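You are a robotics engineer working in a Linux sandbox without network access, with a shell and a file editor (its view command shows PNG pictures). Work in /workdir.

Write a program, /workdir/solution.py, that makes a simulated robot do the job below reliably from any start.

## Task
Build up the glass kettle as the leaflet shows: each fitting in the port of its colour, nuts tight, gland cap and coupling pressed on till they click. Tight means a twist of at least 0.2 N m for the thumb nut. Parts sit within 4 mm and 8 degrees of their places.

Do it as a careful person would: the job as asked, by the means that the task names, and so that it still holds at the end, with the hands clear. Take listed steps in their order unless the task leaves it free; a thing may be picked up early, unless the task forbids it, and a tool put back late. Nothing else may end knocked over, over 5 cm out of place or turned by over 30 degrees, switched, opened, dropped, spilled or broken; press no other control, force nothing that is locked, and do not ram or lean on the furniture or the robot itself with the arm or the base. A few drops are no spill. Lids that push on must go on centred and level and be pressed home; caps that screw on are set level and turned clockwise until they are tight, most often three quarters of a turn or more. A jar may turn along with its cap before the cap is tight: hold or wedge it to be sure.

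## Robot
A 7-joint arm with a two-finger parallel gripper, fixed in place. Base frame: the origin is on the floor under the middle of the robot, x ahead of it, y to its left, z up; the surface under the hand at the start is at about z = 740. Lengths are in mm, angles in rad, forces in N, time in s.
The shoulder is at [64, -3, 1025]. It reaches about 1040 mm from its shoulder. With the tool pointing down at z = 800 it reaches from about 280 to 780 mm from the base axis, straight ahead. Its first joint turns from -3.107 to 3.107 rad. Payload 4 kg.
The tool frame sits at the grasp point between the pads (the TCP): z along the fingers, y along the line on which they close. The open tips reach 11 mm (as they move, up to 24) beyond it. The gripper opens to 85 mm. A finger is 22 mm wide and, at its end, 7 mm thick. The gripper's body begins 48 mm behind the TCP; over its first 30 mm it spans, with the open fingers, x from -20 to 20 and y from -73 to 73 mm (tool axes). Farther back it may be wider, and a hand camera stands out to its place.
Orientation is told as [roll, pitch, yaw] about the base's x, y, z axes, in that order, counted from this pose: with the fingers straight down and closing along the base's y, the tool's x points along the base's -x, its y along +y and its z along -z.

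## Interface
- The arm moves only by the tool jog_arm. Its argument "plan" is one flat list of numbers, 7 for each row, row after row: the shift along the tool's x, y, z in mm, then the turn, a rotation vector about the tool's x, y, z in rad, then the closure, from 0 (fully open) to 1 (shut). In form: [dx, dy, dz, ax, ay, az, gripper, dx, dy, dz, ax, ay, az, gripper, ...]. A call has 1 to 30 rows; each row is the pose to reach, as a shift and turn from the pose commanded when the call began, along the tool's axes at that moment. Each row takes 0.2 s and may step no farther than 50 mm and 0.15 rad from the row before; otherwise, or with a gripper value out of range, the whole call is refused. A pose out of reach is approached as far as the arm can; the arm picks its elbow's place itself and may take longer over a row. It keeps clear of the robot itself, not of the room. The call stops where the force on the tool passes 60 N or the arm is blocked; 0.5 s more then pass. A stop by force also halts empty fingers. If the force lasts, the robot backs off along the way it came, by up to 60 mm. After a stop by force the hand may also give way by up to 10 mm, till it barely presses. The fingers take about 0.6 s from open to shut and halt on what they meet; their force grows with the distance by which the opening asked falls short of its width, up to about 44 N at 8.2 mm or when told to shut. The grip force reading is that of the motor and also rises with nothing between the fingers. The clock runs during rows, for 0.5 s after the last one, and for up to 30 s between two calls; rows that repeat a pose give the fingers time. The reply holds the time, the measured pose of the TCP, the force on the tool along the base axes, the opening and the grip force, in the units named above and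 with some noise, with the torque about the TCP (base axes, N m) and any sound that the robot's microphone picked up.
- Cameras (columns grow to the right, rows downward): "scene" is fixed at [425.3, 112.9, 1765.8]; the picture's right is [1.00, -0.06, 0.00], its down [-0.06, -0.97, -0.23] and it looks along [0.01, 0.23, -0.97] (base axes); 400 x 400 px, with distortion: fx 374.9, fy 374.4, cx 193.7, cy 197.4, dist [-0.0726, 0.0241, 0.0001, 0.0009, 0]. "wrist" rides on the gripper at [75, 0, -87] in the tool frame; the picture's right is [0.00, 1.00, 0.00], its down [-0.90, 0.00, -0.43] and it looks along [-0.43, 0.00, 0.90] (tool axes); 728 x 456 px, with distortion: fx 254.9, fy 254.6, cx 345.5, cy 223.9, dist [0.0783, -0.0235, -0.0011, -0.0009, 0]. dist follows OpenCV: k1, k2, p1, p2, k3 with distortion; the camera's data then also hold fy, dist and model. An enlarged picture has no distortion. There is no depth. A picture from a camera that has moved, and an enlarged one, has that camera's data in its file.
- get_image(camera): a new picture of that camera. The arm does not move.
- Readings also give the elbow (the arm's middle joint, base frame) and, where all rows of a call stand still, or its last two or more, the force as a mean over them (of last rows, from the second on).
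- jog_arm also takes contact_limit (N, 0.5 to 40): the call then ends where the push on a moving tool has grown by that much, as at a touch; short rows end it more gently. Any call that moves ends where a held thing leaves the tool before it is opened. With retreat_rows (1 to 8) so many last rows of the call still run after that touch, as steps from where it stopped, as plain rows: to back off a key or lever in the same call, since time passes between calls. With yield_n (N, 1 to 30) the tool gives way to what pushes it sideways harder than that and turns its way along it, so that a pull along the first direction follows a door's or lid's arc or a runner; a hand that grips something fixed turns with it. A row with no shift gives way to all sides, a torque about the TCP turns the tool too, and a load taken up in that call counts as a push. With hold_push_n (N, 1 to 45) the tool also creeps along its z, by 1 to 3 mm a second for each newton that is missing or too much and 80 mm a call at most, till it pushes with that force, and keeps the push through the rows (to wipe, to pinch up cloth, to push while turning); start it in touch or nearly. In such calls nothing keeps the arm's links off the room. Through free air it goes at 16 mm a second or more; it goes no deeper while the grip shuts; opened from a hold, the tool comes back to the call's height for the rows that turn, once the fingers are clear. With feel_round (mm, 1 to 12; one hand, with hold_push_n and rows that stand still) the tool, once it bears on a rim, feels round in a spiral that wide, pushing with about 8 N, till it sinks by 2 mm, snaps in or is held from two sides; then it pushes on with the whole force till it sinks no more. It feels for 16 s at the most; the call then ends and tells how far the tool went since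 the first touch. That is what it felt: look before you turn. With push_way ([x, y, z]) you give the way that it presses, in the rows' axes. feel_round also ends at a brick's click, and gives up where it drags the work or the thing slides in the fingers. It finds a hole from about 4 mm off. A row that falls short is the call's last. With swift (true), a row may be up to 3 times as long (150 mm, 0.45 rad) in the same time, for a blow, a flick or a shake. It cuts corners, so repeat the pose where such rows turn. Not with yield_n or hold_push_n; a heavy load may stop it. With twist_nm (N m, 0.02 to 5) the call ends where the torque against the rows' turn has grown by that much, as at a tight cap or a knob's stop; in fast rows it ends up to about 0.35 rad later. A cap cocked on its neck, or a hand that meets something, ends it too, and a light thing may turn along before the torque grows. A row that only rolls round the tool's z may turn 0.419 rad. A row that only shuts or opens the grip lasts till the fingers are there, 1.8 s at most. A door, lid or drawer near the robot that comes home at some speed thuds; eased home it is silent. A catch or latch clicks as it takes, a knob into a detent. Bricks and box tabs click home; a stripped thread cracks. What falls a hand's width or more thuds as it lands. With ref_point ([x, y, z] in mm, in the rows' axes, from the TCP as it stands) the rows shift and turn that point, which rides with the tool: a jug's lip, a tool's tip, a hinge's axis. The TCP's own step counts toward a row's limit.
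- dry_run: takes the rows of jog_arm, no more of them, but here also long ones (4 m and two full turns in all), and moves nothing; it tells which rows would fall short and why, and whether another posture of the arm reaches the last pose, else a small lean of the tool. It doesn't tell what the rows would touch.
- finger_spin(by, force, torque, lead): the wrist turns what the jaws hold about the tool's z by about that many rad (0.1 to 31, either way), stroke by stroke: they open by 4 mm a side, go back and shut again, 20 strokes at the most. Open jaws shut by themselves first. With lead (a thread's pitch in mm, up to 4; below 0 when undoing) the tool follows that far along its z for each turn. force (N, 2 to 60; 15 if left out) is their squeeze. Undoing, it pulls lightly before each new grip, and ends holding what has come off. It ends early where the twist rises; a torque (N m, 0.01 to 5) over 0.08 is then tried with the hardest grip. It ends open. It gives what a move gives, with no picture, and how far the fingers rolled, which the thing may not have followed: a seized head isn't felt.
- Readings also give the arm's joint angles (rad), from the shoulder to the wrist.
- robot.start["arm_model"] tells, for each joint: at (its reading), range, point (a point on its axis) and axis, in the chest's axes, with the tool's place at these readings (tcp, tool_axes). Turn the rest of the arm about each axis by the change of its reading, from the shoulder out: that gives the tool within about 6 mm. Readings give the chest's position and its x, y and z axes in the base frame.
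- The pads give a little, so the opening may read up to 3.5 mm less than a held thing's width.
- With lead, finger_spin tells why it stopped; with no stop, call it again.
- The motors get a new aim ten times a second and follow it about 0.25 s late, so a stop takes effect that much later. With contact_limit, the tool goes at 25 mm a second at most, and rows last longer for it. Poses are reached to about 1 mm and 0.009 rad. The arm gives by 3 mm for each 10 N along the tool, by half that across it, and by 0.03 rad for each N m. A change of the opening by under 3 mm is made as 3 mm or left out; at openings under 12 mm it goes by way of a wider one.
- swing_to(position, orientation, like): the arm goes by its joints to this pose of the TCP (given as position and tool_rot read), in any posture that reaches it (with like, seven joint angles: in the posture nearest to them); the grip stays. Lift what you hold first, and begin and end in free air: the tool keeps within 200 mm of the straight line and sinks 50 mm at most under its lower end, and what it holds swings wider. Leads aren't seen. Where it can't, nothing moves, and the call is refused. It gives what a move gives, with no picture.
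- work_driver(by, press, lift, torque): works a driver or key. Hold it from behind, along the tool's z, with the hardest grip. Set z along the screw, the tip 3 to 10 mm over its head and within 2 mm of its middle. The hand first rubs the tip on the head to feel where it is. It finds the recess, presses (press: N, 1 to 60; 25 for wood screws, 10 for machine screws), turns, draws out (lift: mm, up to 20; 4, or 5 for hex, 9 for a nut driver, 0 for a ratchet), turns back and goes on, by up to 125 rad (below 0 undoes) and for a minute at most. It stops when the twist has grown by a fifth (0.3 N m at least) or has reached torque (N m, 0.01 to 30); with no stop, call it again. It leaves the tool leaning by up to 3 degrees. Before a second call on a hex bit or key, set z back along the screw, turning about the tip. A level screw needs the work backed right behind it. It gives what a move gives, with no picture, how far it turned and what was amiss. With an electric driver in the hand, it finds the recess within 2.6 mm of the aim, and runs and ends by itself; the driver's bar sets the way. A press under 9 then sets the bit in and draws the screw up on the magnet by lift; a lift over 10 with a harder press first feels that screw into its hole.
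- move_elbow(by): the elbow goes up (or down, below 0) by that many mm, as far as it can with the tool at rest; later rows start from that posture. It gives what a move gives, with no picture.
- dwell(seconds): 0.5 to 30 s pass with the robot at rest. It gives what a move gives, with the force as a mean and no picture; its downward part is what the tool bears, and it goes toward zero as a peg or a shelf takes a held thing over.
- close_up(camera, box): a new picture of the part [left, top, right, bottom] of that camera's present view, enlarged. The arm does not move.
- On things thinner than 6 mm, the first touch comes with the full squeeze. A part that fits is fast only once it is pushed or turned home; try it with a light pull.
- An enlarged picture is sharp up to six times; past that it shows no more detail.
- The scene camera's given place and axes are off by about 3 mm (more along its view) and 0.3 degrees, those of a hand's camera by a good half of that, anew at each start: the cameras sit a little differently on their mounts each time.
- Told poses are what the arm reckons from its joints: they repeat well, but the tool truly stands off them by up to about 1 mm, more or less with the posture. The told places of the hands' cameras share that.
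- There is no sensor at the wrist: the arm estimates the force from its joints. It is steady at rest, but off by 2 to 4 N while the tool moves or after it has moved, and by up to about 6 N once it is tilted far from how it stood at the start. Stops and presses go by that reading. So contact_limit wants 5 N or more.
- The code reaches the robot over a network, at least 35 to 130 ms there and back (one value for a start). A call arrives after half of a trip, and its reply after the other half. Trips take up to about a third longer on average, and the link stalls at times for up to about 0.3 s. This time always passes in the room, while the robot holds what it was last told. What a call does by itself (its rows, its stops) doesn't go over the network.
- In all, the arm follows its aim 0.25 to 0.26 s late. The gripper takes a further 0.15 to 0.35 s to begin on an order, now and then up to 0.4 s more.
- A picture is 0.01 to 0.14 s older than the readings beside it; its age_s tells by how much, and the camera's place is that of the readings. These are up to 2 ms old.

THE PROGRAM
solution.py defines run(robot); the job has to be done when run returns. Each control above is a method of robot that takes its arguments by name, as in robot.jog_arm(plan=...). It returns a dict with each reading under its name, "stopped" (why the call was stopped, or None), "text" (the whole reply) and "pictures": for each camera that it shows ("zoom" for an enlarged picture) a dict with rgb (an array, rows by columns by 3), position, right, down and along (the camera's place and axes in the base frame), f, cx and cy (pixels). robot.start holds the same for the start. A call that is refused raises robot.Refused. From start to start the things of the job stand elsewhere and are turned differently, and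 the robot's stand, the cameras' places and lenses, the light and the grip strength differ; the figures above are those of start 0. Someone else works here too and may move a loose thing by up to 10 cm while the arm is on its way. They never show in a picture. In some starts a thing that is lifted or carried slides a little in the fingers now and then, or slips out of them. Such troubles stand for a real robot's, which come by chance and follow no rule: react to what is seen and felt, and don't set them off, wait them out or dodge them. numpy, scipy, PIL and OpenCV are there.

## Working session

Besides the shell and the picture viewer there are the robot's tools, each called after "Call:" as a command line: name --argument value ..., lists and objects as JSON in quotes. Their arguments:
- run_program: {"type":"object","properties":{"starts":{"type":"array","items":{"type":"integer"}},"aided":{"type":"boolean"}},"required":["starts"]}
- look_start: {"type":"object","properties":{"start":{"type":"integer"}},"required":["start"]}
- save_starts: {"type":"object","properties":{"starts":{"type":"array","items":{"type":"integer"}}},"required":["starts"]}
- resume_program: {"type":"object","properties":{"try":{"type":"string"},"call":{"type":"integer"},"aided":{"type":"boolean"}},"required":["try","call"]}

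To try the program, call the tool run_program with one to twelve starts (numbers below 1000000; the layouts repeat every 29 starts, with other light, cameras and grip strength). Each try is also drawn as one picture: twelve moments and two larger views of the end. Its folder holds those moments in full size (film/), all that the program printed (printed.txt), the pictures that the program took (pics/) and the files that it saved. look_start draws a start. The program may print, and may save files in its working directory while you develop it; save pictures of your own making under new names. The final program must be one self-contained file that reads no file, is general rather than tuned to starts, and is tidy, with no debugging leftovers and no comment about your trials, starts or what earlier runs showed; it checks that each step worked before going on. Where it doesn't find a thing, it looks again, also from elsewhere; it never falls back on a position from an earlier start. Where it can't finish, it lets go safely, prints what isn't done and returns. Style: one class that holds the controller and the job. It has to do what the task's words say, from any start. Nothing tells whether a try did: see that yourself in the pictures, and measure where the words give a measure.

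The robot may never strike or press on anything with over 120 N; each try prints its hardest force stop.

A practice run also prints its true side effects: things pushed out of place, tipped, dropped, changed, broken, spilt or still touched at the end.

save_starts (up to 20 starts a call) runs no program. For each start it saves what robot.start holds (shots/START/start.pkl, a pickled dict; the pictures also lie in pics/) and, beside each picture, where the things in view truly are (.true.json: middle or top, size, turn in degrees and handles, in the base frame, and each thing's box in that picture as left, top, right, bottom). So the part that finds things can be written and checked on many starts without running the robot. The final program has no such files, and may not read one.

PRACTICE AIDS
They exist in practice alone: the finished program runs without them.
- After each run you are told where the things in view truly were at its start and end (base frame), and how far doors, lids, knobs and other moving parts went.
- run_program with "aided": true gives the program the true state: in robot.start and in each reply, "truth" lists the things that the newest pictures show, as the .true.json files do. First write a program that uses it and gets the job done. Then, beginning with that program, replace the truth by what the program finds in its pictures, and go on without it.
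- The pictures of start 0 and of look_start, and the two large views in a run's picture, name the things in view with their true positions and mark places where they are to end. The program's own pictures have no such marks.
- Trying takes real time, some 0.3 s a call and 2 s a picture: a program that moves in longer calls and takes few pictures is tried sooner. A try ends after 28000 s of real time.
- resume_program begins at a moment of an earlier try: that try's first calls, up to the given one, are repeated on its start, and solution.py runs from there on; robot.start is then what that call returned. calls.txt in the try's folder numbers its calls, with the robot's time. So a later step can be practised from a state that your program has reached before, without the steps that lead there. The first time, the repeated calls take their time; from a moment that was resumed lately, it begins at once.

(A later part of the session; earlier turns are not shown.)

```bash
cd /workdir && cat dev/a_*.py dev/b_*.py dev/c_*.py
```

```text
"""Builds up the glass kettle in the order of its leaflet.

Every part is described as one or more solids of revolution. The hand camera finds the parts by
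their colours and measures them by fitting their edges, on the bench, in the fingers and in place.
Lengths are in mm, angles in rad; a pose is a pair (origin, axes) in the base frame.
"""
import contextlib
import itertools
from functools import lru_cache

import cv2
import numpy as np
from scipy import ndimage
from scipy.spatial import cKDTree
from scipy.spatial.transform import Rotation

UP = np.array([0.0, 0.0, 1.0])
TOOL_DOWN = np.diag([-1.0, 1.0, -1.0])
TABLE_Z = 740.0
CAMERA_AT = np.array([75.0, 0.0, -87.5])
CAMERA_LEAN = 0.4454
WRIST_LENGTH = 310.0
OPEN = 85.0
GIVE = 0.15  # mm that the arm gives sideways for each newton


# ---------------------------------------------------------------- geometry

def unit(v):
    v = np.asarray(v, float)
    return v / np.maximum(np.linalg.norm(v, axis=-1, keepdims=True), 1e-12)


def turn(vector):
    """Rotation matrices for rotation vectors."""
    return Rotation.from_rotvec(np.array(vector, float)).as_matrix()


def turn_of(matrix):
    """Rotation vectors for rotation matrices."""
    return Rotation.from_matrix(matrix).as_rotvec()


def heading(angle):
    return np.stack([np.cos(angle), np.sin(angle), np.zeros_like(angle)], -1)


def azimuth(v):
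    return np.arctan2(v[1], v[0])


def wrap(angle):
    return (angle + np.pi) % (2 * np.pi) - np.pi


def angle_between(a, b):
    return np.arccos(np.clip(unit(a) @ unit(b), -1, 1))


def frame(z, x=(0.8, 0.6, 0.01)):
    """Axes with the given z, and x as near to the given one as can be."""
    z = unit(z)
    y = unit(np.cross(z, x))
    return np.stack([np.cross(y, z), y, z], -1)


def tool_down(yaw, lean=0.0):
    """Tool axes with the fingers down; the camera is on the side opposite to yaw."""
    return turn(UP * yaw) @ TOOL_DOWN @ turn([0, lean, 0])


def compose(a, b):
    return a[0] + a[1] @ b[0], a[1] @ b[1]


def inverse(a):
    return -a[1].T @ a[0], a[1].T


def placed(pose, points):
    return pose[0] + np.asarray(points, float) @ pose[1].T


def sphere(count):
    """Evenly spread directions."""
    k = np.arange(count) + 0.5
    z = 1 - 2 * k / count
    return heading(k * np.pi * (3 - 5 ** 0.5)) * np.sqrt(1 - z * z)[:, None] + z[:, None] * UP


# ---------------------------------------------------------------- the parts and the hand

RED, YELLOW, BLUE, GREEN, BLACK, HOLE, WHITE, STEEL, MIRROR, GLASS, COIL, BLADES, AIR = range(13)

DIAL_FOOT, SHAFT_FOOT = 79.5, 165.0
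STUDS = 72.0 * heading(np.radians([90.0, 210.0, 330.0]))
PORTS = dict(zip((RED, YELLOW, BLUE), 37.0 * heading(np.radians([270.0, 30.0, 150.0]))))


def solid(*outline, at=(0.0, 0.0)):
    """Faces (x, y, r0, h0, r1, h1, material) of a solid of revolution.

    The outline lists radius and height, and the material wherever it changes.
    """
    faces, material = [], None
    for a, b in zip(outline, outline[1:]):
        material = a[2] if len(a) > 2 else material
        faces.append((at[0], at[1], a[0], a[1], b[0], b[1] + 0.01 * (a[1] == b[1]), material))
    return faces


SHAPES = {name: np.array(faces, float) for name, faces in {
    "kettle": solid((83, 89.3, BLACK), (83, 95.3), (55.5, 95.3))
    + solid((61.5, 96, GLASS), (61.5, 104), (49.7, 104), (49.7, 92))
    + solid((11, 29, WHITE), (11, 41), (8.3, 41), (5.4, 38), (5.4, 29))
    + sum((solid((4, 95.3, STEEL), (4, 139), (3, 140, WHITE), (0, 140), at=p) for p in STUDS), []),
    "stud": solid((4, 0, STEEL), (4, 17), (3, 18, WHITE), (0, 18)),
    "shaft": solid((5, 0, STEEL), (5, 9), (2.5, 15, WHITE), (0, 15)),
    "dial": solid((17, 0, MIRROR), (17, 9.5), (16, 10.5, WHITE), (1.8, 10.5, HOLE), (0, 10.5)),
    "ring": solid((44, 0, RED), (60, 0), (60, 12), (44, 12), (44, 0)),
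    "stirrer": solid((0, 0, STEEL), (3.5, 0), (5, 1.5), (5, 18, WHITE), (9, 18, BLADES), (9, 19), (25, 19),
                     (25, 35), (9, 35), (9, 36, WHITE), (5, 36, STEEL), (5, 174), (2.5, 180), (0, 180)),
    "plate": solid((0, 0, BLACK), (61, 0), (61, 10), (13.4, 10, MIRROR), (13.4, 44, WHITE), (10.7, 44, STEEL),
                   (9.4, 42.8, HOLE), (9.4, 0))
    + sum((solid((4.8, 0, BLACK), (11, 0), (11, 10), (4.8, 10, HOLE), (4.8, 0), (0, 0), at=p)
           for p in STUDS), [])
    + sum((solid((13.4, 10, colour), (13.4, 26), (10.7, 26), (9.4, 24.8), (9.4, 10.1, HOLE), (0, 10.1), at=p)
           for colour, p in PORTS.items()), []),
    "nut": solid((4.1, 0, WHITE), (8, 0, MIRROR), (8, 5, WHITE), (12.4, 5, MIRROR), (12.4, 17, WHITE),
                 (4.1, 17, HOLE), (4.1, 0)),
    "gland": solid((5.4, 0, WHITE), (7.5, 0), (9, 2), (9, 21), (13, 21), (13, 37), (8.6, 37), (8.6, 45),
                   (7.7, 46), (5.4, 46, HOLE), (5.4, 0)),
    "cap": solid((9, 0, BLACK), (13, 0), (13, 13), (12, 14), (5.3, 14, HOLE), (5.3, 10), (9, 10), (9, 0)),
    "coupling": solid((5.2, 15, HOLE), (5.2, 0, GREEN), (11, 0), (11, 22), (0, 22)),
    "pocket": solid((0, 0, STEEL), (2.5, 0), (4.5, 2.7), (4.5, 46), (7, 46), (9, 49), (9, 68, RED), (12, 68),
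                    (12, 84), (5.7, 84), (2.9, 81, HOLE), (2.9, 70), (0, 70)),
    "thermometer": solid((0, 0, STEEL), (0.7, 0), (2.5, 4), (2.5, 72), (8, 72), (8, 78), (15.5, 78), (17, 79.5),
                         (17, 89), (16, 90, WHITE), (1.8, 90, BLACK), (0, 90)),
    "funnel": solid((0, 0, GLASS), (2.5, 0), (4, 12), (7, 12), (9, 15), (9, 34, YELLOW), (12, 34), (12, 43),
                    (6, 43, GLASS), (6, 60), (17, 72), (17, 103), (12, 111), (12, 129, WHITE), (8.3, 129, GLASS),
                    (8.3, 111))
    + sum((solid((17.3, h - 0.4, YELLOW), (17.3, h + 0.8)) for h in (78, 86, 94, 102)), []),
    "stopper": solid((0, 0, YELLOW), (5.5, 0), (7, 2), (7, 14), (11, 14), (11, 28), (9.5, 30), (0, 30)),
    "condenser": solid((6, 0, GLASS), (7, 0), (9, 3), (9, 22, BLUE), (12, 22), (12, 31), (8, 31, GLASS),
                       (16, 38, COIL), (16, 102, GLASS), (12, 107), (12, 126, WHITE), (8.3, 126, GLASS),
                       (8.3, 107)),
    "nozzle": solid((2, 0, BLUE), (5.5, 0), (7, 2), (7, 14), (11, 14), (11, 27), (9.2, 29), (4.7, 29),
                    (4.7, 45.5), (3, 49), (2, 49, HOLE), (2, 0)),
}.items()}


def shape_of(name):
    return name.split()[0]


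def length_of(shape):
    return round(SHAPES[shape][:, [3, 5]].max(), 1)


def finger_reach(width):
    """How far the finger tips stand beyond the TCP at an opening."""
    return np.sqrt(57.5 ** 2 - (width / 2 - 5.7) ** 2) - 33.0


def hand_boxes(width):
    """The fingers, palm, camera and wrist as boxes (low corner, high corner) in the tool frame."""
    w, tip, boxes = width / 2, finger_reach(width), []
    for half, thick, near, far in ((11, 8, 0, 38), (8, 14.5, 5, 38), (14, 25, 38, 47), (19.5, 32, 47, 75)):
        boxes += [((-half, w, tip - far), (half, w + thick, tip - near)),
                  ((-half, -w - thick, tip - far), (half, -w, tip - near))]
    return np.array(boxes + [((-20, -73, -104), (20, 73, -48)), ((-38, -38, -260), (38, 38, -103)),
                             ((-55, -20, -121), (-30, 20, -84)), ((38, -14, -125), (98, 14, -84)),
                             ((35, -48, -168), (78, 48, -138)), ((-58, -58, -365), (58, 58, -250))], float)


def sight_boxes(width):
    """What of the hand stands in its own camera's view."""
    boxes = hand_boxes(width)[:9]
    boxes[8, 1, 2] = -54.5
    return boxes


def body_of(shape):
    """The faces of a shape, for the kettle with a wall round its stand."""
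    return np.vstack([SHAPES[shape]] + [(0, 0, 83, 0, 83, 89, GLASS)] * (shape == "kettle"))


@lru_cache(maxsize=None)
def surface_of(shape):
    """Points a few mm apart all over a shape."""
    points = []
    for x, y, r0, h0, r1, h1, _ in body_of(shape):
        for share in np.linspace(0, 1, int(np.hypot(r1 - r0, h1 - h0) / 6) + 2):
            r, h = r0 + share * (r1 - r0), h0 + share * (h1 - h0)
            count = 4 * int(np.clip(r, 2, 5 + r / 5))
            points.append([x, y, h] + r * heading(np.arange(count) * 2 * np.pi / count))
    return np.unique(np.vstack(points).round(1), axis=0)


def box_of(shape):
    return np.array([(surface_of(shape).min(0), surface_of(shape).max(0))])


def gap_between(boxes, points, cap=40.0):
    """The least gap between boxes and points; below zero where they overlap."""
    points = points[((points > boxes[:, 0].min(0) - cap) & (points < boxes[:, 1].max(0) + cap)).all(1)][:, None]
    return np.maximum(boxes[:, 0] - points, points - boxes[:, 1]).max(-1).min(initial=cap)


def height_of(pose, boxes):
    """How far boxes at a pose keep above the table."""
    return pose[0][2] + (boxes * pose[1][2]).min(1).sum(-1).min() - TABLE_Z


def clearance(pose, boxes, points, floor):
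    return min(gap_between(boxes, (points - pose[0]) @ pose[1]), height_of(pose, boxes) - floor)


# ---------------------------------------------------------------- pictures

#                     red  yellow  blue  green  black  hole  white
TYPICAL = np.array([(200, 62, 60), (235, 190, 60), (55, 90, 175), (55, 135, 75), (55, 55, 56), (15, 15, 15),
                    (200, 200, 198)] + 6 * [(100, 120, 108)], float)
OPPONENT = np.array([(1 / 3, 1 / 3, 1 / 3), (1.5, -1.5, 0), (0, -1.5, 1.5)])
MAT_TINT = np.array([-0.19, 0.0, -0.11])
RED_MAP, YELLOW_MAP, BLUE_MAP, GREEN_MAP, DARK_MAP, LIGHT_MAP, MAT_MAP, BLUE_MAT_MAP, EDGE_MAP = range(9)


def balance_of(pictures):
    """Gains that bring the green mat in these pictures to a standard colour and brightness."""
    logs = np.vstack([np.log(cv2.blur(p["rgb"].astype(np.float32), (5, 5))[::3, ::3] + 1).reshape(-1, 3)
                      for p in pictures])
    tint = logs[:, [0, 2]] - logs[:, [1]]
    greenish = (tint[:, 0] < -0.06) & (tint[:, 1] < 0.03) & (tint.sum(1) < -0.14) & (tint.sum(1) > -0.55)
    if greenish.sum() < 100:
        return np.ones(3)
    centre = np.median(tint[greenish], 0)
    for _ in range(3):
        mat = np.linalg.norm(tint - centre, axis=1) < 0.07
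        centre = np.median(tint[mat], 0)
    return np.exp(MAT_TINT - [centre[0], 0, centre[1]]) * 120 / np.exp(np.median(logs[mat, 1]))


def make_view(picture, gains, mount=None, width=None):
    """A picture with its camera's pose; for the hand camera, corrected by how it sits on its mount."""
    rgb = picture["rgb"]
    if "dist" in picture:
        lens = np.array([(picture["f"], 0, picture["cx"]), (0, picture["fy"], picture["cy"]), (0, 0, 1)])
        plain = np.array([(picture["f"], 0, picture["cx"]), (0, picture["f"], picture["cy"]), (0, 0, 1)])
        rgb = cv2.undistort(rgb, lens, np.array(picture["dist"], float), None, plain)
    axes = frame(picture["along"], picture["right"])
    view = {"rgb": rgb, "gains": np.float32(gains), "f": picture["f"], "width": width,
            "centre": np.array([picture["cx"], picture["cy"]]),
            "eye": np.array(picture["position"], float), "axes": axes}
    if mount is not None:
        tool_axes = axes @ camera_axes().T
        view["tool"] = (view["eye"] - tool_axes @ CAMERA_AT, tool_axes)
        remount(view, mount)
    return view


def joined(pictures):
    """One picture out of several enlarged ones that were taken from the same place."""
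    scales = pictures[0]["f"] / np.array([[p["f"]] for p in pictures])
    corners = -scales * [(p["cx"], p["cy"]) for p in pictures]
    low, high = corners.min(0), (corners + scales * [p["rgb"].shape[1::-1] for p in pictures]).max(0)
    width, height = np.round(high - low).astype(int)
    rgb = np.zeros((height, width, 3), np.uint8)
    for picture, scale, corner in zip(pictures, scales, corners):
        cv2.warpAffine(picture["rgb"], np.c_[scale * np.eye(2), corner - low], (width, height), rgb,
                       cv2.INTER_LINEAR, cv2.BORDER_TRANSPARENT)
    return {**pictures[0], "rgb": rgb, "cx": -low[0], "cy": -low[1]}


def reframed(view, rgb, corner=0, scale=1.0):
    """The view with a cut or scaled picture."""
    kept = {key: view[key] for key in view if key not in ("open", "maps", "opponent")}
    return {**kept, "rgb": rgb, "f": scale * view["f"], "centre": scale * (view["centre"] - corner + 0.5) - 0.5}


def halved(view):
    return reframed(view, cv2.resize(view["rgb"], None, fx=0.5, fy=0.5, interpolation=cv2.INTER_AREA), scale=0.5)


def cut_out(view, points, border):
    """The part of a view that shows these points and so many mm round them."""
    pixels, depth = project(view, points)
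    pad, size = border * view["f"] / depth.min(), np.array(view["rgb"].shape[1::-1])
    low = np.clip(pixels.min(0) - pad, 0, size - 16).astype(int)
    high = np.clip(pixels.max(0) + pad, low + 16, size).astype(int)
    return reframed(view, view["rgb"][low[1]:high[1], low[0]:high[0]], low)


def camera_axes():
    return frame([-np.sin(CAMERA_LEAN), 0, np.cos(CAMERA_LEAN)], [0, 1, 0])


def remount(view, mount):
    view["eye"], view["axes"] = compose(view["tool"], (CAMERA_AT + mount[:3], turn(mount[3:]) @ camera_axes()))


def project(view, points):
    """Pixels and depths of points."""
    local = (points - view["eye"]) @ view["axes"]
    depth = np.maximum(local[..., 2], 1.0)
    return view["f"] * local[..., :2] / depth[..., None] + view["centre"], depth


def rays_of(view, pixels):
    slopes = (np.asarray(pixels, float) - view["centre"]) / view["f"]
    return unit(np.concatenate([slopes, np.ones(slopes.shape[:-1] + (1,))], -1) @ view["axes"].T)


def in_picture(view, pixels, margin=0):
    height, width = view["rgb"].shape[:2]
    return ((pixels >= margin) & (pixels <= np.array([width, height]) - 1 - margin)).all(-1)


def rectify(view, image, grid, height):
    """The image as it falls on a level plane, on a grid (pose of its corner, cell, columns and rows)."""
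    (corner, axes), cell, size = grid
    lens = np.array([(view["f"], 0, view["centre"][0]), (0, view["f"], view["centre"][1]), (0, 0, 1)])
    to_camera = view["axes"].T @ np.stack([cell * axes[:, 0], cell * axes[:, 1], corner + height * UP - view["eye"]], 1)
    plane = cv2.warpPerspective(image, lens @ to_camera, size, flags=cv2.INTER_LINEAR | cv2.WARP_INVERSE_MAP)
    plane[to_camera[2, 0] * np.arange(size[0]) + to_camera[2, 1] * np.arange(size[1])[:, None] < -to_camera[2, 2]] = 0
    return plane


def grid_round(centre, axes, half_x, half_y, cell):
    corner = np.r_[centre[:2], TABLE_Z] - axes @ [half_x, half_y, 0]
    return (corner, axes), cell, (int(2 * half_x / cell) + 1, int(2 * half_y / cell) + 1)


def grid_points(grid, rows, columns, heights):
    return placed(grid[0], np.stack([columns * grid[1], rows * grid[1], heights], -1))


def ring_mean(image, inner, outer, cell):
    """The mean of a grid over a ring round each cell."""
    offsets = np.arange(-int(outer / cell) - 1, int(outer / cell) + 2) * cell
    radius = np.hypot(offsets, offsets[:, None])
    mask = np.clip((outer - radius) / cell + 0.5, 0, 1) * (np.clip((radius - inner) / cell + 0.5, 0, 1) if inner else 1)
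    return cv2.filter2D(image, -1, np.float32(mask / mask.sum()), borderType=cv2.BORDER_CONSTANT)


def behind_hand(view, points):
    """Which points the hand hides from its own camera."""
    if "tool" not in view:
        return np.zeros(len(points), bool)
    to_tool = inverse(view["tool"])
    eye = placed(to_tool, view["eye"])
    ways = placed(to_tool, points) - eye + 1e-9
    spans = (sight_boxes(view["width"] + 2)[None] - eye) / ways[:, None, None]
    enter, leave = spans.min(2).max(-1), spans.max(2).min(-1)
    return ((enter < leave) & (enter < 1) & (leave > 0)).any(1)


def open_part(view):
    """Mask of the pixels that show the room and not the hand."""
    if "open" not in view:
        mask = (view["rgb"].max(-1) > 0).astype(np.uint8)
        if "tool" in view:
            for box in sight_boxes(view["width"]):
                corners = np.array(list(itertools.product(*(box + [[-2], [2]]).T)))
                pixels = project(view, placed(view["tool"], corners))[0]
                cv2.fillConvexPoly(mask, cv2.convexHull(np.clip(pixels, -2e4, 2e4).astype(np.int32)), 0)
        view["open"] = mask
    return view["open"]


def colour_maps(view):
    """How far (0 to 255) each pixel is red, yellow, blue, green, dark, light, green mat or blue mat."""
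    if "maps" not in view:
        def above(value, level, softness):
            return np.clip(0.5 + (value - level) / softness, 0, 1)

        logs = np.log(cv2.GaussianBlur(view["rgb"] * view["gains"], (0, 0), 0.8) + 3)
        u, v = logs[..., 0] - logs[..., 1], logs[..., 2] - logs[..., 1]
        light = logs.max(-1) - np.log(123, dtype=np.float32)
        red = above(u, 0.42, 0.2) * above(v, -0.5, 0.2)
        yellow = above(-v, 0.4, 0.2) * above(u, -0.1, 0.1) * (1 - red)
        blue = above(v, 0.33, 0.14)
        green = above(-u, 0.43, 0.15) * above(-v, 0.2, 0.1)
        rest = np.clip(1 - red - yellow - blue - green, 0, 1)
        lit = above(light, -0.95, 0.3)
        mat = rest * lit * above(-u - 0.6 * v, 0.14, 0.08) * above(-u, 0.08, 0.05) * above(-v, 0.0, 0.06)
        blue_mat = (rest - mat) * lit * above(v - u, 0.2, 0.1)
        grey = rest - mat - blue_mat
        pale = above(light, -0.1, 0.3)
        maps = np.stack([red, yellow, blue, green, grey * (1 - pale), grey * pale, mat, blue_mat], -1)
        view["maps"] = (255 * maps * open_part(view)[..., None]).astype(np.uint8)
    return view["maps"]


def edge_map(view):
    """How far (0 to 1) each pixel lies on an edge."""
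    logs = np.log(cv2.GaussianBlur(view["rgb"] @ view["gains"], (0, 0), 0.7) + 40)
    return np.clip(cv2.morphologyEx(logs, cv2.MORPH_GRADIENT, np.ones((3, 3))) / 0.15 - 0.3, 0, 1) * open_part(view)


def cast(faces, eye, rays):
    """Distance to and material of what rays from an eye meet first, all in a shape's own frame."""
    x, y, r0, h0, r1, h1, material = faces.T
    slope = (r1 - r0) / (h1 - h0)
    ex, ey, radius = eye[0] - x, eye[1] - y, r0 + slope * (eye[2] - h0)
    dx, dy, dz = rays.T[:, :, None]
    a = dx * dx + dy * dy - (slope * dz) ** 2 + 1e-12
    b = ex * dx + ey * dy - radius * slope * dz
    square = b * b - a * (ex * ex + ey * ey - radius * radius)
    root = np.sqrt(np.maximum(square, 0))
    nearest = np.full(square.shape, np.inf)
    for t in ((-b - root) / a, (-b + root) / a):
        share = (eye[2] + t * dz - h0) / (h1 - h0)
        nearest = np.where((square > 0) & (t > 0) & (share >= 0) & (share <= 1), np.minimum(nearest, t), nearest)
    distance = nearest.min(1)
    return distance, np.where(np.isfinite(distance), material[nearest.argmin(1)], AIR).astype(int)


def outline_of(faces, eye, spacing):
    """Points and directions along all rims and flanks of a shape, and which of them are flanks."""
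    points, ways, flank = [], [], []
    rims = np.unique(np.vstack([faces[:, :4], faces[:, [0, 1, 4, 5]]]).round(1), axis=0)
    for x, y, r, h in rims[rims[:, 2] > 1]:
        count = int(np.clip(2 * np.pi * r / spacing, 12, 140))
        out = heading(np.arange(count) * 2 * np.pi / count)
        points.append([x, y, h] + r * out)
        ways.append(np.cross(UP, out))
        flank += [False] * count
    for x, y, r0, h0, r1, h1, _ in faces[np.abs(faces[:, 5] - faces[:, 3]) > 2.5]:
        count = int(np.clip(abs(h1 - h0) / spacing, 1, 40))
        slope = (r1 - r0) / (h1 - h0)
        h = h0 + (h1 - h0) * (np.arange(count) + 0.5) / count
        r = r0 + slope * (h - h0)
        cosine = (r[0] + slope * (eye[2] - h[0])) / max(np.hypot(eye[0] - x, eye[1] - y), 1e-6)
        for side in (-1, 1) if abs(cosine) < 1 else ():
            out = heading(azimuth(eye[:2] - [x, y]) + side * np.arccos(cosine))
            points.append([x, y, 0] + r[:, None] * out + h[:, None] * UP)
            ways.append(np.tile(unit(slope * out + UP), (count, 1)))
            flank += [True] * count
    return np.vstack(points), np.vstack(ways), np.array(flank)


def opponent_of(view):
    """The picture as brightness, two colour differences and greyness, which highlights and shade leave alone."""
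    if "opponent" not in view:
        rgb = cv2.GaussianBlur(view["rgb"] * view["gains"], (0, 0), 0.8)
        logs = np.log(rgb + 6)
        grey = -330 * np.hypot(logs[..., 0] - logs[..., 1] - 0.04, logs[..., 2] - logs[..., 1])
        view["opponent"] = np.dstack([rgb @ np.float32(OPPONENT.T), np.maximum(grey, -100)])
    return view["opponent"]


def sample(image, pixels):
    return cv2.remap(image, np.float32(pixels), None, cv2.INTER_LINEAR, borderMode=cv2.BORDER_REPLICATE)


def edges_of(shape, pose, view, others=()):
    """The edges of a shape that a view should show, each with the change of colour across it."""
    faces = SHAPES[shape]
    eye = placed(inverse(pose), view["eye"])
    points, ways, flank = outline_of(faces, eye, max(1.5, 4 * np.linalg.norm(eye) / view["f"]))
    keep = in_picture(view, project(view, placed(pose, points))[0], 3) & ~behind_hand(view, placed(pose, points))
    points, ways, flank = points[keep], ways[keep], flank[keep]
    across = unit(np.cross(ways, points - eye))
    (near_a, a), (near_b, b) = (cast(faces, eye, unit(points + side * across - eye)) for side in (0.3, -0.3))
    distance = np.linalg.norm(points - eye, axis=1)
    keep = (np.maximum(near_a, near_b) > distance - 1.0) & (np.minimum(near_a, near_b) < distance + 4.0)
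    keep &= (a != BLADES) & (b != BLADES) & ~((a == b) & (flank | np.isin(a, (GLASS, COIL, HOLE, MIRROR, BLACK))))
    keep &= ~(np.isin(a, (GLASS, COIL)) & np.isin(b, (GLASS, COIL)))
    for other, other_pose in others:
        to_other = inverse(other_pose)
        origin = placed(to_other, view["eye"])
        keep &= cast(SHAPES[other], origin, unit(placed(to_other, placed(pose, points)) - origin))[0] > distance - 0.5
    if keep.sum() <= 10:
        return None
    points, across, flank = points[keep], across[keep] * np.where(a > b, -1, 1)[keep, None], flank[keep]
    a, b = np.minimum(a, b)[keep], np.maximum(a, b)[keep]
    change = (TYPICAL[a] - TYPICAL[b]) @ OPPONENT.T
    change[(a <= GREEN) & (b != HOLE), 0] = 0
    change = np.c_[unit(change), np.zeros(len(a))]
    unsigned = (a == b) | (a > WHITE)
    shiny = np.isin(a, (STEEL, MIRROR)) & (b == AIR)
    weight = np.where(shiny & flank, 0.15, np.where(unsigned, 0.4, 1.0))
    beyond = sample(opponent_of(view), project(view, placed(pose, points - 3.5 * across))[0][None])[0]
    sight = unit(eye)
    mirrors_ceiling = (sight * [1, 1, -1]) @ pose[1][2] > 0.3
    grey = (a == STEEL) & (b == AIR) & (beyond[:, 3] < -40) & mirrors_ceiling
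    change[grey], unsigned[grey], weight[grey] = (0, 0, 0, 1), False, 1.0
    points = points + 0.45 * across * (grey & flank)[:, None]
    return {"points": points, "across": across, "change": change, "unsigned": unsigned, "weight": weight}


def edge_pixels(edges, pose, view):
    """Where the edges lie in the picture, the directions across them, and their size of a pixel."""
    pixels, depth = project(view, placed(pose, edges["points"]))
    normals = unit(project(view, placed(pose, edges["points"] + edges["across"]))[0] - pixels)
    return pixels, normals, depth / view["f"]


def edge_strength(edges, view, pixels, normals, blur=0.8):
    """Contrast of the expected kind, and the brightness, at a row of pixels for each edge."""
    image = cv2.GaussianBlur(opponent_of(view), (0, 0), blur) if blur > 0.8 else opponent_of(view)
    across, along = 1.5 * blur * normals[:, None], normals[:, None, ::-1] * [1, -1]
    a, b = (sum(sample(image, pixels + side * across + k * along) for k in (-1.5, 0, 1.5)) / 3 for side in (1, -1))
    signed = np.maximum(np.einsum("nkc,nc->nk", a - b, edges["change"]), 0)
    contrast = np.where(edges["unsigned"][:, None], np.linalg.norm((a - b)[..., :3], axis=-1), signed)
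    return contrast, (a[..., 0] + b[..., 0]) / 2 + 25


def nearest_edges(edges, pose, view, reach):
    """For each edge: how far off (mm) the likeliest edge within reach lies, and how distinct it is."""
    pixels, normals, scale = edge_pixels(edges, pose, view)
    span = max(reach / np.median(scale), 2.0)
    stride = max(0.5, span / 30)
    steps = np.arange(-np.ceil(span / stride) - 1, np.ceil(span / stride) + 2) * stride
    contrast, brightness = edge_strength(edges, view, pixels[:, None] + steps[:, None] * normals[:, None], normals)
    left, mid, right = contrast[:, :-2], contrast[:, 1:-1], contrast[:, 2:]
    relative = mid / brightness[:, 1:-1]
    merit = ((mid >= left) & (mid > right)) * relative ** 2 / (relative ** 2 + 0.09 ** 2)
    best = (merit * np.exp(-(steps[1:-1] / span) ** 2)).argmax(1)
    rows = np.arange(len(best))
    left, mid, right = left[rows, best], mid[rows, best], right[rows, best]
    offset = steps[1:-1][best] + stride * np.clip((right - left) / (2 * (2 * mid - left - right) + 1e-6), -0.5, 0.5)
    crossing = edge_strength({**edges, "unsigned": rows >= 0}, view, (pixels + offset[:, None] * normals)[:, None],
                             normals[:, ::-1] * [1, -1])[0][:, 0]
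    return offset * scale, merit[rows, best] / (1 + (crossing / (0.45 * mid + 3)) ** 4), scale


def best_shift(pairs, pose, shifts, step):
    """Of shifts that lie a step apart, the one that lays a pose's edges on the most contrast in their views."""
    total = 0
    for edges, view in pairs:
        pixels, normals, scale = edge_pixels(edges, pose, view)
        centre, stride = placed(pose, edges["points"].mean(0)), max(step / np.median(scale), 1.0)
        moves = np.round((project(view, centre + shifts)[0] - project(view, centre)[0]) / stride)
        moves, index = np.unique(moves, axis=0, return_inverse=True)
        contrast, brightness = edge_strength(edges, view, pixels[:, None] + stride * moves, normals, max(0.6 * stride, 0.8))
        total = total + (edges["weight"] @ (contrast / (contrast + 0.15 * brightness)))[index.ravel()]
    return shifts[total.argmax()]


def fit(shape, pose, views, spread, search=0.0, reach=2.0, finest=0.7, others=(), mount=None, about=None,
        axes=np.eye(3)):
    """Fits a pose to the edges in some views.

    spread tells how far the pose may be off (three shifts, three turns, along axes and about a point).
    With mount, the hand camera's place on its mount is fitted too, in place.
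    Returns the pose and the share of its edges that the views bear out.
    """
    middle = UP * length_of(shape) / 2 if about is None else about
    start = (placed(pose, middle), pose[1])
    basis = np.kron(np.eye(2), axes)
    count = 6 if mount is None else 12
    belief = np.diag(1 / np.array([1.0] * 6 + [2.0] * 3 + [0.004] * 3) ** 2)[:count, :count]
    belief[:6, :6] = basis @ np.diag(1 / np.array(spread, float) ** 2) @ basis.T

    def visible():
        pairs = [(edges_of(shape, pose, view, others), view) for view in views]
        return [pair for pair in pairs if pair[0]]

    pairs = visible()
    if pairs and search:
        step = max(0.6, search / (9 if min(spread[:3]) > 1 else 18))
        counts = [int(min(search, 2 * s) / step) for s in spread[:3]]
        shifts = step * np.array(list(itertools.product(*(range(-n, n + 1) for n in counts)))) @ axes.T
        pose = (pose[0] + best_shift(pairs, pose, shifts, step), pose[1])
    support = 0.0
    for k, within in enumerate(np.geomspace(reach, finest, 9)):
        pairs = visible() if k % 3 == 0 else pairs
        if not pairs:
            return pose, 0.0
        centre = placed(pose, middle)
        state = np.r_[centre - start[0], turn_of(pose[1] @ start[1].T), () if mount is None else mount]
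        normal, gradient, borne, due = belief.copy(), -belief @ state, 0.0, 0.0
        for edges, view in pairs:
            offset, merit, scale = nearest_edges(edges, pose, view, within)
            points, across = placed(pose, edges["points"]), edges["across"] @ pose[1].T
            rows = [across, np.cross(points - centre, across)]
            if mount is not None:
                rows += [-across @ view["tool"][1], -np.cross(points - view["eye"], across) @ view["tool"][1]]
            rows = np.hstack(rows)
            noise = 0.35 * within + 0.3 * scale
            weight = edges["weight"] * merit / (1 + (offset / noise) ** 2) / noise ** 2
            normal += rows.T @ (rows * weight[:, None])
            gradient += rows.T @ (offset * weight)
            borne += edges["weight"] @ (merit * (np.abs(offset) < 0.65 * finest + 0.7 * scale))
            due += edges["weight"].sum()
        change = np.linalg.solve(normal, gradient)
        rotation = turn(change[3:6]) @ pose[1]
        pose, support = (centre + change[:3] - rotation @ middle, rotation), borne / due
        if mount is not None:
            mount += change[6:]
            for view in views:
                remount(view, mount)
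    return pose, support
```

```bash
cd /workdir && cat dev/d_*.py dev/e_*.py
```

```text
# ---------------------------------------------------------------- finding things

# What marks a part in a picture: the mark's height on the part, the merit that a true sighting usually has,
# and rings (map, inner radius, outer radius, weight).
MARKS = {
    "plate": (10, 1.2, ((DARK_MAP, 50, 59, 1), (DARK_MAP, 66, 80, -0.7), (RED_MAP, 22, 52, 3),
                        (YELLOW_MAP, 22, 52, 3), (BLUE_MAP, 22, 52, 3))),
    "ring": (12, 1.6, ((RED_MAP, 45, 59, 1), (RED_MAP, 30, 41, -0.5), (RED_MAP, 63, 72, -0.5))),
    "coupling": (13, 1.6, ((GREEN_MAP, 0, 10, 1), (GREEN_MAP, 16, 22, -1))),
    "stopper": (23, 1.7, ((YELLOW_MAP, 0, 10, 1), (YELLOW_MAP, 16, 22, -1))),
    "nozzle": (24, 1.6, ((BLUE_MAP, 0, 10, 1), (BLUE_MAP, 16, 22, -1))),
    "funnel": (38.5, 1.5, ((YELLOW_MAP, 0, 10, 1), (YELLOW_MAP, 16, 22, -1))),
    "pocket": (78, 1.5, ((RED_MAP, 0, 10, 1), (RED_MAP, 16, 22, -1))),
    "stirrer": (27, 1.25, ((LIGHT_MAP, 0, 13, 1), (LIGHT_MAP, 26, 36, -1))),
    "nut": (16, 1.5, ((LIGHT_MAP, 5, 12, 1), (LIGHT_MAP, 15, 20, -1), (DARK_MAP, 0, 3.5, 0.3))),
    "condenser": (52, 1.0, ((BLUE_MAP, 0, 11, 1), (BLUE_MAT_MAP, 0, 11, 1), (BLUE_MAP, 18, 26, -1),
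                            (BLUE_MAT_MAP, 18, 26, -1))),
    "cap": (10, 1.2, ((DARK_MAP, 0, 12, 1), (DARK_MAP, 17, 23, -1))),
    "gland": (44, 1.0, ((LIGHT_MAP, 6, 13, 1), (DARK_MAP, 0, 4.5, 1), (DARK_MAP, 6, 13, -1),
                        (LIGHT_MAP, 22, 34, -0.5))),
    "thermometer": (84, 1.3, ((LIGHT_MAP, 0, 13, 1), (DARK_MAP, 0, 13, 0.5), (LIGHT_MAP, 20, 27, -1),
                              (DARK_MAP, 20, 27, -0.5))),
    "dial": (10.5, 1.55, ((EDGE_MAP, 15, 18, 1), (EDGE_MAP, 4, 9, -0.5), (EDGE_MAP, 21, 25, -0.5),
                         (LIGHT_MAP, 4, 14, 1), (LIGHT_MAP, 0, 1, -0.5))),
}
LOOKS = np.zeros((AIR, 8))
LOOKS[[RED, YELLOW, BLUE, GREEN], [RED_MAP, YELLOW_MAP, BLUE_MAP, GREEN_MAP]] = 1
LOOKS[[BLACK, HOLE, WHITE, STEEL, GLASS, BLADES], DARK_MAP] = 1, 1, 0.3, 0.6, 0.5, 0.3
LOOKS[[WHITE, STEEL, GLASS, BLADES, COIL], LIGHT_MAP] = 1, 1, 1, 1, 0.7
LOOKS[COIL, [BLUE_MAP, BLUE_MAT_MAP]] = 1
TEMPLATE_ANGLES = np.linspace(0, np.pi, 19)


def level_maps(view, grid, height):
    maps = colour_maps(view)
    return np.dstack([rectify(view, np.ascontiguousarray(maps[..., k:k + 4]), grid, height) for k in (0, 4)]) / np.float32(255)


def find_flange(views):
    """Likely places of the kettle's dark flange, the best first."""
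    cell = 4.0
    grid = grid_round(np.array([400.0, 0.0]), np.eye(3), 700, 900, cell)
    total = 0
    for view in views:
        maps = level_maps(view, grid, 95)
        dark = maps[..., DARK_MAP]
        band = ring_mean(dark, 65, 79, cell) - (ring_mean(dark, 0, 55, cell) + ring_mean(dark, 88, 108, cell)) / 2
        total = total + (np.maximum(band, 0) * ring_mean(maps[..., MAT_MAP], 88, 108, cell)
                         * (0.3 + ring_mean(maps[..., LIGHT_MAP], 0, 55, cell)) * ring_mean(maps.sum(-1), 65, 79, cell))
    rows, columns = np.nonzero((total == ndimage.maximum_filter(total, 25)) & (total > 0.02))
    return list(grid_points(grid, rows, columns, 0 * rows)[np.argsort(-total[rows, columns])])


def find_marks(views, grid, shapes, heights):
    """For each shape, the points where the views agree on its mark, the likeliest first."""
    volumes, edges = {shape: [] for shape in shapes}, [edge_map(view) for view in views]
    for height in heights:
        maps = sum(np.dstack([level_maps(view, grid, height), rectify(view, image, grid, height)])
                   for view, image in zip(views, edges))
        maps /= np.maximum(maps[..., :EDGE_MAP].sum(-1, keepdims=True), 1.5) + 0.3
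        for shape, volume in volumes.items():
            volume.append(np.int16(1000 * sum(weight * ring_mean(maps[..., k], inner, outer, grid[1])
                                              for k, inner, outer, weight in MARKS[shape][2])))
    marks = {}
    for shape, volume in volumes.items():
        volume = np.array(volume) + np.linspace(0.9, 0, np.size(volume)).reshape(np.shape(volume))
        layers, rows, columns = np.nonzero((volume == ndimage.maximum_filter(volume, (7, 9, 9))) & (volume > 100))
        order = np.argsort(-volume[layers, rows, columns])
        marks[shape] = grid_points(grid, rows, columns, heights[layers])[order]
    return marks


@lru_cache(maxsize=None)
def templates_of(shape):
    """Sample points on and round a shape and their weights on the colour maps, for each angle of view."""
    faces, length = SHAPES[shape], length_of(shape)
    radius = faces[:, [2, 4]].max()
    cell = max(0.7, np.sqrt(length * radius) / 60)
    all_points, all_weights = np.zeros((len(TEMPLATE_ANGLES), 200, 3)), np.zeros((len(TEMPLATE_ANGLES), 200, 8))
    for k, angle in enumerate(TEMPLATE_ANGLES):
        toward = np.array([np.sin(angle), 0, np.cos(angle)])
        half = length / 2 * abs(toward[0]) + radius * abs(toward[2]) + 8
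        u, v = np.meshgrid(np.arange(-half, half, cell), np.arange(-radius - 8, radius + 8, cell))
        plane = (u[..., None] * np.cross(toward, [0, 1, 0]) + v[..., None] * [0, 1, 0]).reshape(-1, 3)
        rays = unit(plane - 420 * toward)
        eye = UP * length / 2 + 420 * toward
        distance, material = cast(faces, eye, rays)
        gap, nearest = ndimage.distance_transform_edt((material == AIR).reshape(u.shape), return_indices=True)
        nearest, gap = np.ravel_multi_index(tuple(nearest), u.shape).ravel(), gap.ravel() * cell
        points = eye + rays * distance[nearest, None]
        shares = np.sqrt(np.bincount(material, minlength=AIR + 1)[:AIR] * LOOKS.any(1))
        shares[[GLASS, BLADES, HOLE]] *= 0.6, 0.6, 2
        shares, used = shares / max(shares.sum(), 1), 0
        for kind in np.flatnonzero(shares > 0.04):
            for sign, among in ((1, gap == 0), (-1, (gap > 2.5) & (gap < 7))):
                among = np.flatnonzero(among & (material[nearest] == kind))
                among = among[np.linspace(0, len(among) - 1, min(len(among), int(100 * shares[kind]))).astype(int)]
                all_points[k, used:used + len(among)] = points[among]
                all_weights[k, used:used + len(among)] = sign * shares[kind] * LOOKS[kind] / max(len(among), 1)
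                used += len(among)
    return np.float32(all_points), np.float32(all_weights / 255)


def likeness(shape, feet, axes, views):
    """How much the views look like the shape standing on these feet along these axes."""
    points, weights = templates_of(shape)
    total = 0
    for view in views:
        toward = unit(view["eye"] - feet - axes * length_of(shape) / 2)
        nearest = np.round(np.arccos(np.clip((toward * axes).sum(1), -1, 1)) / TEMPLATE_ANGLES[1]).astype(int)
        samples = feet[:, None] + points[nearest] @ frame(axes, toward + 1e-6).transpose(0, 2, 1)
        maps = colour_maps(view)
        pixels = np.clip(project(view, samples)[0].round().astype(int), 0, np.array(maps.shape[1::-1]) - 1)
        total = total + np.einsum("nkc,nkc->n", maps[pixels[..., 1], pixels[..., 0]], weights[nearest])
    return total / len(views)


def resemblance(shape, pose, view):
    """How well one view bears out a shape's edges and colours, allowing for the error of the camera's place."""
    pose, support = fit(shape, pose, [view], [1, 1, 1, 0.003, 0.003, 0.003], reach=1.5, finest=0.5)
    return support + likeness(shape, pose[0][None], pose[1][None, :, 2], [view])[0]


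def lowest_point(shape, feet, axes):
    """Heights above the table of the lowest points of a shape."""
    radii, heights = SHAPES[shape][:, [2, 4]].ravel(), SHAPES[shape][:, [3, 5]].ravel()
    if shape == "stirrer":
        radii = np.minimum(radii, 21.0)  # it rests on two of its blades
    rise = axes[..., 2:]
    return feet[..., 2] - TABLE_Z + (heights * rise - radii * np.sqrt(np.maximum(1 - rise ** 2, 0))).min(-1)


def match_at(shape, mark, views, stance):
    """How much the views look like a shape with its mark near a point, at best, and at what pose.

    stance is 1 for upright, -1 for upside down and 0 for lying or leaning.
    """
    random = np.random.default_rng(0)
    height, length = MARKS[shape][0], length_of(shape)
    if stance:
        axes = np.tile(stance * UP, (40, 1))
        marks = mark + random.normal(0, 1, axes.shape) * [2, 2, 6]
    else:
        level = heading(np.linspace(0, 2 * np.pi, int(length), endpoint=False))
        axes = unit(np.vstack([level + rise * UP for rise in (-0.1, 0.0, 0.1)] + [sphere(int(3 * length))]))
        axes = axes[np.abs(axes[:, 2]) < (0.95 if length > 80 else 0.35)]
        marks = mark + 0 * axes
        marks[:, 2] -= np.clip(lowest_point(shape, marks - axes * height, axes) - 3, -15, 15) * (np.abs(axes[:, 2]) < 0.3)
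    shifts = {"condenser": (-26, -13, 0, 13, 26), "stirrer": (-14, 0, 14), "gland": (0, 18)}.get(shape, (0,))
    marks, axes = np.vstack([marks + shift * axes for shift in shifts]), np.tile(axes, (len(shifts), 1))
    for scatter in (3.5, 2.5, 1.5, 1.0, 0.0):
        feet = marks - axes * height
        lowest = lowest_point(shape, feet, axes)
        scores = (likeness(shape, feet, axes, views) + 0.02 * np.minimum(lowest + 2, 0)
                  - 0.003 * np.clip(lowest - 2, 0, 10 if stance > 0 else 40))
        best = np.argsort(-scores)[:8]
        if not scatter:
            return scores[best[0]], (feet[best[0]], frame(axes[best[0]]))
        parents = np.repeat(best, 12)
        tilt = random.normal(0, scatter / max(length / 2, 40), (len(parents), 3)) * (stance == 0)
        marks = np.vstack([marks[best], marks[parents] + random.normal(0, scatter, (len(parents), 3))])
        axes = np.vstack([axes[best], unit(axes[parents] + tilt)])


def plate_at(centre, views):
    """The pose of the head plate near a point, turned as its coloured ports tell."""
    grid = grid_round(centre, np.eye(3), 52, 52, 2.0)
    maps = sum(level_maps(view, grid, centre[2] - TABLE_Z + 12) for view in views)
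    rows, columns = np.indices(maps.shape[:2]) - 26
    places = (columns + 1j * rows) * (np.hypot(rows, columns) < 26)
    spin = sum((maps[..., colour] * places).sum() * (port[0] - 1j * port[1]) for colour, port in PORTS.items())
    return centre - 10 * UP, turn(UP * np.angle(spin))


def middle_of(shape, pose):
    return placed(pose, UP * length_of(shape) / 2)


def depth_in(shape, pose, points):
    """How deep points lie within a shape's outer surface; below zero outside of it."""
    local = placed(inverse(pose), points)[..., None, :]
    x, y, r0, h0, r1, h1, _ = SHAPES[shape].T
    height = np.clip(local[..., 2], np.minimum(h0, h1), np.maximum(h0, h1))
    share = (height - h0) / (h1 - h0)
    radius = np.where(np.abs(h1 - h0) < 0.1, np.maximum(r0, r1), r0 + share * (r1 - r0))
    across = np.hypot(local[..., 0] - x, local[..., 1] - y)
    depth = np.where(shape == "ring", 8 - np.abs(across - 52), radius - across)
    outside = np.hypot(np.minimum(depth, 0), local[..., 2] - height)
    return np.where(outside > 0, -outside, depth).max(-1)


def views_of(point, views, kettle, count):
    """The views that show a point best."""
    def shows(view):
        way = point + np.linspace(0.02, 0.4, 12)[:, None] * (view["eye"] - point)
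        hidden = (np.hypot(*(way - kettle[0])[:, :2].T) < 83) & (np.abs(way[:, 2] - kettle[0][2] - 60) < 45)
        return (in_picture(view, project(view, point)[0], 12) and not behind_hand(view, point[None])[0]
                and (not hidden.any() or np.hypot(*(point - kettle[0])[:2]) < 60))

    return sorted(filter(shows, views), key=lambda view: np.linalg.norm(view["eye"] - point) / view["f"]
                  / unit(view["eye"] - point)[2])[:count]


def sightings(shape, all_marks, batch, views, kettle, known):
    """Poses that the views suggest for a shape near one batch of its marks, the best first."""
    def free_marks(kind, count):
        marks = all_marks[kind][batch * count:(batch + 1) * count]
        for other, pose in known:
            marks = marks[depth_in(other, pose, marks) < -3]
        return [(mark, chosen) for mark in marks for chosen in [views_of(mark, views, kettle, 4)] if len(chosen) > 1]

    matches = []
    for mark, chosen in free_marks(shape, {"plate": 2, "ring": 2, "stirrer": 40, "thermometer": 30}.get(shape, 16)):
        if shape in ("plate", "ring"):
            pose = plate_at(mark, chosen) if shape == "plate" else (mark, np.eye(3))
            matches.append((0.5, (pose[0] * [1, 1, 0] + TABLE_Z * UP, pose[1]), chosen, 1))
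        else:
            stances = {"stirrer": (0,), "thermometer": (0, -1)}.get(shape, (1, 0, -1))
            matches += [(*match_at(shape, mark, chosen, stance), chosen, stance) for stance in stances]
    found = []
    for stance, count in ((1, 7), (0, 10 if shape in ("stirrer", "thermometer") else 4), (-1, 2)):
        for score, pose, chosen, _ in sorted((m for m in matches if m[3] == stance), key=lambda m: -m[0])[:count]:
            tilt = 0.01 if stance and shape != "ring" else 0.04
            pose, support = fit(shape, pose, chosen, [3, 3, 3, tilt, tilt, 0.06], search=4, reach=3, finest=1.3,
                                others=known)
            found.append((score + support + 0.12 * (stance > 0), pose))
    found.sort(key=lambda entry: -entry[0])
    dials = [(mark - 90 * UP, np.eye(3)) for mark, _ in free_marks("dial", 2)] if shape == "thermometer" else []
    return dials + [pose for k, (merit, pose) in enumerate(found) if merit > found[0][0] - 0.6
                    and not any(np.linalg.norm(middle_of(shape, pose) - middle_of(shape, better)) < 10
                                and angle_between(pose[1][:, 2], better[1][:, 2]) < 0.3 for _, better in found[:k])]


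# ---------------------------------------------------------------- the other things on the bench

LEVELS = np.arange(0.0, 290.0, 6.0)
UNSEEN_HEIGHT = 280.0


def silhouettes(view, parts, margin=3.0):
    """Mask of the pixels that these parts cover."""
    mask = np.zeros(view["rgb"].shape[:2], np.uint8)
    circle = heading(np.arange(24) * np.pi / 12)
    for shape, pose in parts:
        faces = body_of(shape)
        faces[:, [2, 4]] += margin + 5 * (shape in ("funnel", "condenser"))
        for x, y, r0, h0, r1, h1, _ in faces:
            rims = np.vstack([[x, y, h0 - margin] + r0 * circle, [x, y, h1 + margin] + r1 * circle])
            pixels = np.clip(project(view, placed(pose, rims))[0], -2e4, 2e4)
            cv2.fillConvexPoly(mask, cv2.convexHull(pixels.astype(np.int32)), 1)
    return mask


def height_map(views, grid, parts):
    """How high things other than the known parts stand.

    Nothing stands where a view sees past onto the mat; below that, a thing's top is where the views agree best.
    Returns the heights and where the mat lies bare.
    """
    evidence = []
    for view in views:
        maps = colour_maps(dict(view))
        mat = (maps[..., MAT_MAP].astype(int) + maps[..., BLUE_MAT_MAP] > 150).astype(np.uint8)
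        mat = cv2.erode(cv2.morphologyEx(mat, cv2.MORPH_CLOSE, np.ones((3, 3))), np.ones((3, 3)))
        telling = open_part(view) * (1 - silhouettes(view, parts))
        grey = cv2.GaussianBlur(np.log(view["rgb"] @ view["gains"] / 60 + 1), (0, 0), view["f"] / 220)
        evidence.append(np.uint8(70 * np.dstack([open_part(view), telling, mat * telling, grey * telling]) + 0.5))
    heights = np.zeros(grid[2][::-1], np.float32)
    covered, least = np.ones(heights.shape, bool), np.full(heights.shape, np.inf)
    for level in LEVELS:
        layers = np.stack([rectify(view, image, grid, level) for view, image in zip(views, evidence)])
        seen, telling, mat, grey = layers.transpose(3, 0, 1, 2) / np.float32(70)
        count = telling.sum(0)
        covered &= mat.sum(0) < 0.6 + 0.1 * count
        if level == 0:
            front = ndimage.median_filter(ndimage.binary_opening(~covered, np.ones((5, 5))).argmax(0), 61)
            bench = np.arange(len(heights))[:, None] >= front
            bare = ~covered & bench
            covered &= count > 0.25 * seen.sum(0)
            heights[seen.sum(0) < 1.5] = UNSEEN_HEIGHT
        spread = np.abs(grey - telling * grey.sum(0) / (count + 1e-3)).sum(0)
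        discord = ((cv2.GaussianBlur(spread, (0, 0), 4) + 0.03)
                   / (cv2.GaussianBlur(np.maximum(count - 1, 0), (0, 0), 4) + 0.1) - level / 1e4)
        better = covered & (discord < least) & (count > 1.5)
        heights[better], least[better] = level, discord[better]
    return ndimage.grey_opening(ndimage.median_filter(heights, 3) * bench, (2, 2)), bare


def points_of(heights, grid):
    """Points on the tops and the walls of a height map."""
    rows, columns = np.indices(heights.shape)
    lowest = ndimage.minimum_filter(heights, 3)
    points = []
    for drop in np.arange(0, LEVELS[-1], 18):
        wall = (heights - drop > lowest) & ((drop == 0) | ((rows + columns) % 3 == 0))
        taken = wall | ((heights > 0) & (drop == 0) & (rows % 5 == 0) & (columns % 5 == 0))
        points.append(grid_points(grid, rows[taken], columns[taken], heights[taken] - drop - 3))
    return np.vstack(points)


# ---------------------------------------------------------------- the job and its grips

# In the leaflet's order: what takes the part, its foot's place there, and three heights above that place:
# where its way in begins, below which it is safely in, and where it first meets resistance.
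JOB = {
    "ring": ("kettle", (0, 0, 100), 24, 3, 2),
    "stirrer": ("kettle", (0, 0, 26), 90, 8, 0),
    "plate": ("kettle", (0, 0, 112), 94, 4, 0),
    "nut 1": ("kettle", STUDS[0] + 122 * UP, 18, 11, 7.5),
    "nut 2": ("kettle", STUDS[1] + 122 * UP, 18, 11, 7.5),
    "nut 3": ("kettle", STUDS[2] + 122 * UP, 18, 11, 7.5),
    "gland": ("plate", (0, 0, 22.5), 71.5, 13, 0),
    "cap": ("gland", (0, 0, 37), 34.5, 12, 7),
    "coupling": ("stirrer", (0, 0, 165), 15, 11, 7.5),
    "pocket": ("plate", PORTS[RED] - 42 * UP, 68, 15, 0),
    "thermometer": ("pocket", (0, 0, 12), 72, 40, 0),
    "funnel": ("plate", PORTS[YELLOW] - 8 * UP, 34, 15, 0),
    "stopper": ("funnel", (0, 0, 115), 14, 9, 0),
    "condenser": ("plate", PORTS[BLUE] + 4 * UP, 22, 15, 0),
    "nozzle": ("condenser", (0, 0, 112), 14, 9, 0),
}
NUTS = ("nut 1", "nut 2", "nut 3")
SNAPPING = ("cap", "coupling")
PLUGS = ("gland", "stopper", "nozzle")
SLIM = ("stirrer", "pocket", "thermometer", "funnel", "condenser")
THREAD_PITCH = 1.25

# Sections that the pads may take: lowest and highest point, radius, and the drawback of holding there.
SECTIONS = {
    "ring": ((2, 12, 8, 0),), "stirrer": ((140, 178, 5, 0), (110, 150, 5, 0), (80, 120, 5, 0), (50, 90, 5, 0.2)),
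    "plate": ((26, 44, 13.4, 0),), "nut": ((2, 17, 12.7, 0),), "gland": ((21, 37, 13, 0),), "cap": ((0, 13, 13, 0),),
    "coupling": ((3, 22, 11, 0),), "pocket": ((68, 84, 12, 0), (49, 65, 9, 0.6)),
    "thermometer": ((78, 90, 17, 0), (25, 60, 2.5, 0.6)), "funnel": ((72, 103, 17, 0.1), (111, 129, 12, 0)),
    "stopper": ((14, 28, 11, 0),), "condenser": ((107, 126, 12, 0), (52, 78, 16, 0.6)), "nozzle": ((14, 27, 11, 0),),
}


def on_pads(points, width):
    """Which points in the tool frame lie safely between the pads."""
    behind_tip = finger_reach(width) - points[:, 2]
    return (np.abs(points[:, 0]) <= 11) & (behind_tip >= 2.5) & (behind_tip <= 38)


@lru_cache(maxsize=None)
def grips_of(shape):
    """Ways to hold a shape, each with its drawback, the tool's pose on it, the width and the tool's lean to it."""
    grips = []
    leans = np.radians((0, 15, 30, 45, 60, 75, 90, 135) if shape in SLIM else (0, 15, 30, 45, 135))
    for (low, high, radius, flaw), lean, side in itertools.product(SECTIONS[shape], leans, (1, -1)):
        width, tip = 2 * radius, finger_reach(2 * radius) * UP
        axis = np.array([-side * np.sin(lean), 0, -np.cos(lean)])
        outward = np.array([side * np.cos(lean), 0, -np.sin(lean)])
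        feet = [(tip + np.sin(lean) * (10 * outward - 11 * axis) - (low + rise) * axis, 0.0)
                for rise in (1.5, 3.5, 5.5) if lean < (1.6 if shape in SLIM else 0.8) and (lean or side > 0)]
        for bite in (6, 8, 10, 14, 20) if lean > (0.3 if shape in SLIM else 0.6) else ():
            line = tip - [11 * np.sign(outward[0]), 0, 0] + bite * outward + np.arange(-40, 40)[:, None] * axis
            middle = line[on_pads(line, width)].mean(0)
            feet += [(middle - ((low + high) / 2 + rise) * axis, 3 / bite - 0.15) for rise in (0, 3.5)]
        for foot, shallow in feet:
            touch = on_pads(foot + np.arange(low, high)[:, None] * axis, width).sum()
            part = (foot + [0, 52 * (shape == "ring"), 0], frame(axis, outward))
            if touch >= 5 and (shape == "ring" or gap_between(hand_boxes(width + 1), placed(part, surface_of(shape))) > 0):
                drawback = flaw + shallow + 5 / min(touch, 18) + (0.4 if shape in SLIM else 1.0) * lean + 0.3 * (side < 0)
                grips.append({"drawback": drawback, "tool": inverse(part), "width": width, "lean": lean,
                              "blind": side < 0 and lean > 0.3 and shape in SLIM})
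    return grips


def resting_pose(shape, middle, direction, lying):
    """How a part rests on the bench, either standing or lying with its top towards a direction."""
    axes = unit(heading(direction) + np.linspace(-0.3, 0.3, 61)[:, None] * UP) if lying else UP[None]
    feet = np.r_[middle[:2], TABLE_Z] - axes * length_of(shape) / 2
    lowest = lowest_point(shape, feet, axes)
    return feet[lowest.argmax()] - lowest.max() * UP, frame(axes[lowest.argmax()], UP + heading(direction) / 9)


def standing(pose):
    """The pose set exactly upright."""
    return pose[0], frame(UP, pose[1][:, 0])


def tilt_of(pose):
    return angle_between(pose[1][:, 2], UP)


def above(pose, height):
    return pose[0] + height * UP, pose[1]


def rolled(pose, angle):
    return pose[0], pose[1] @ turn(UP * angle)
```

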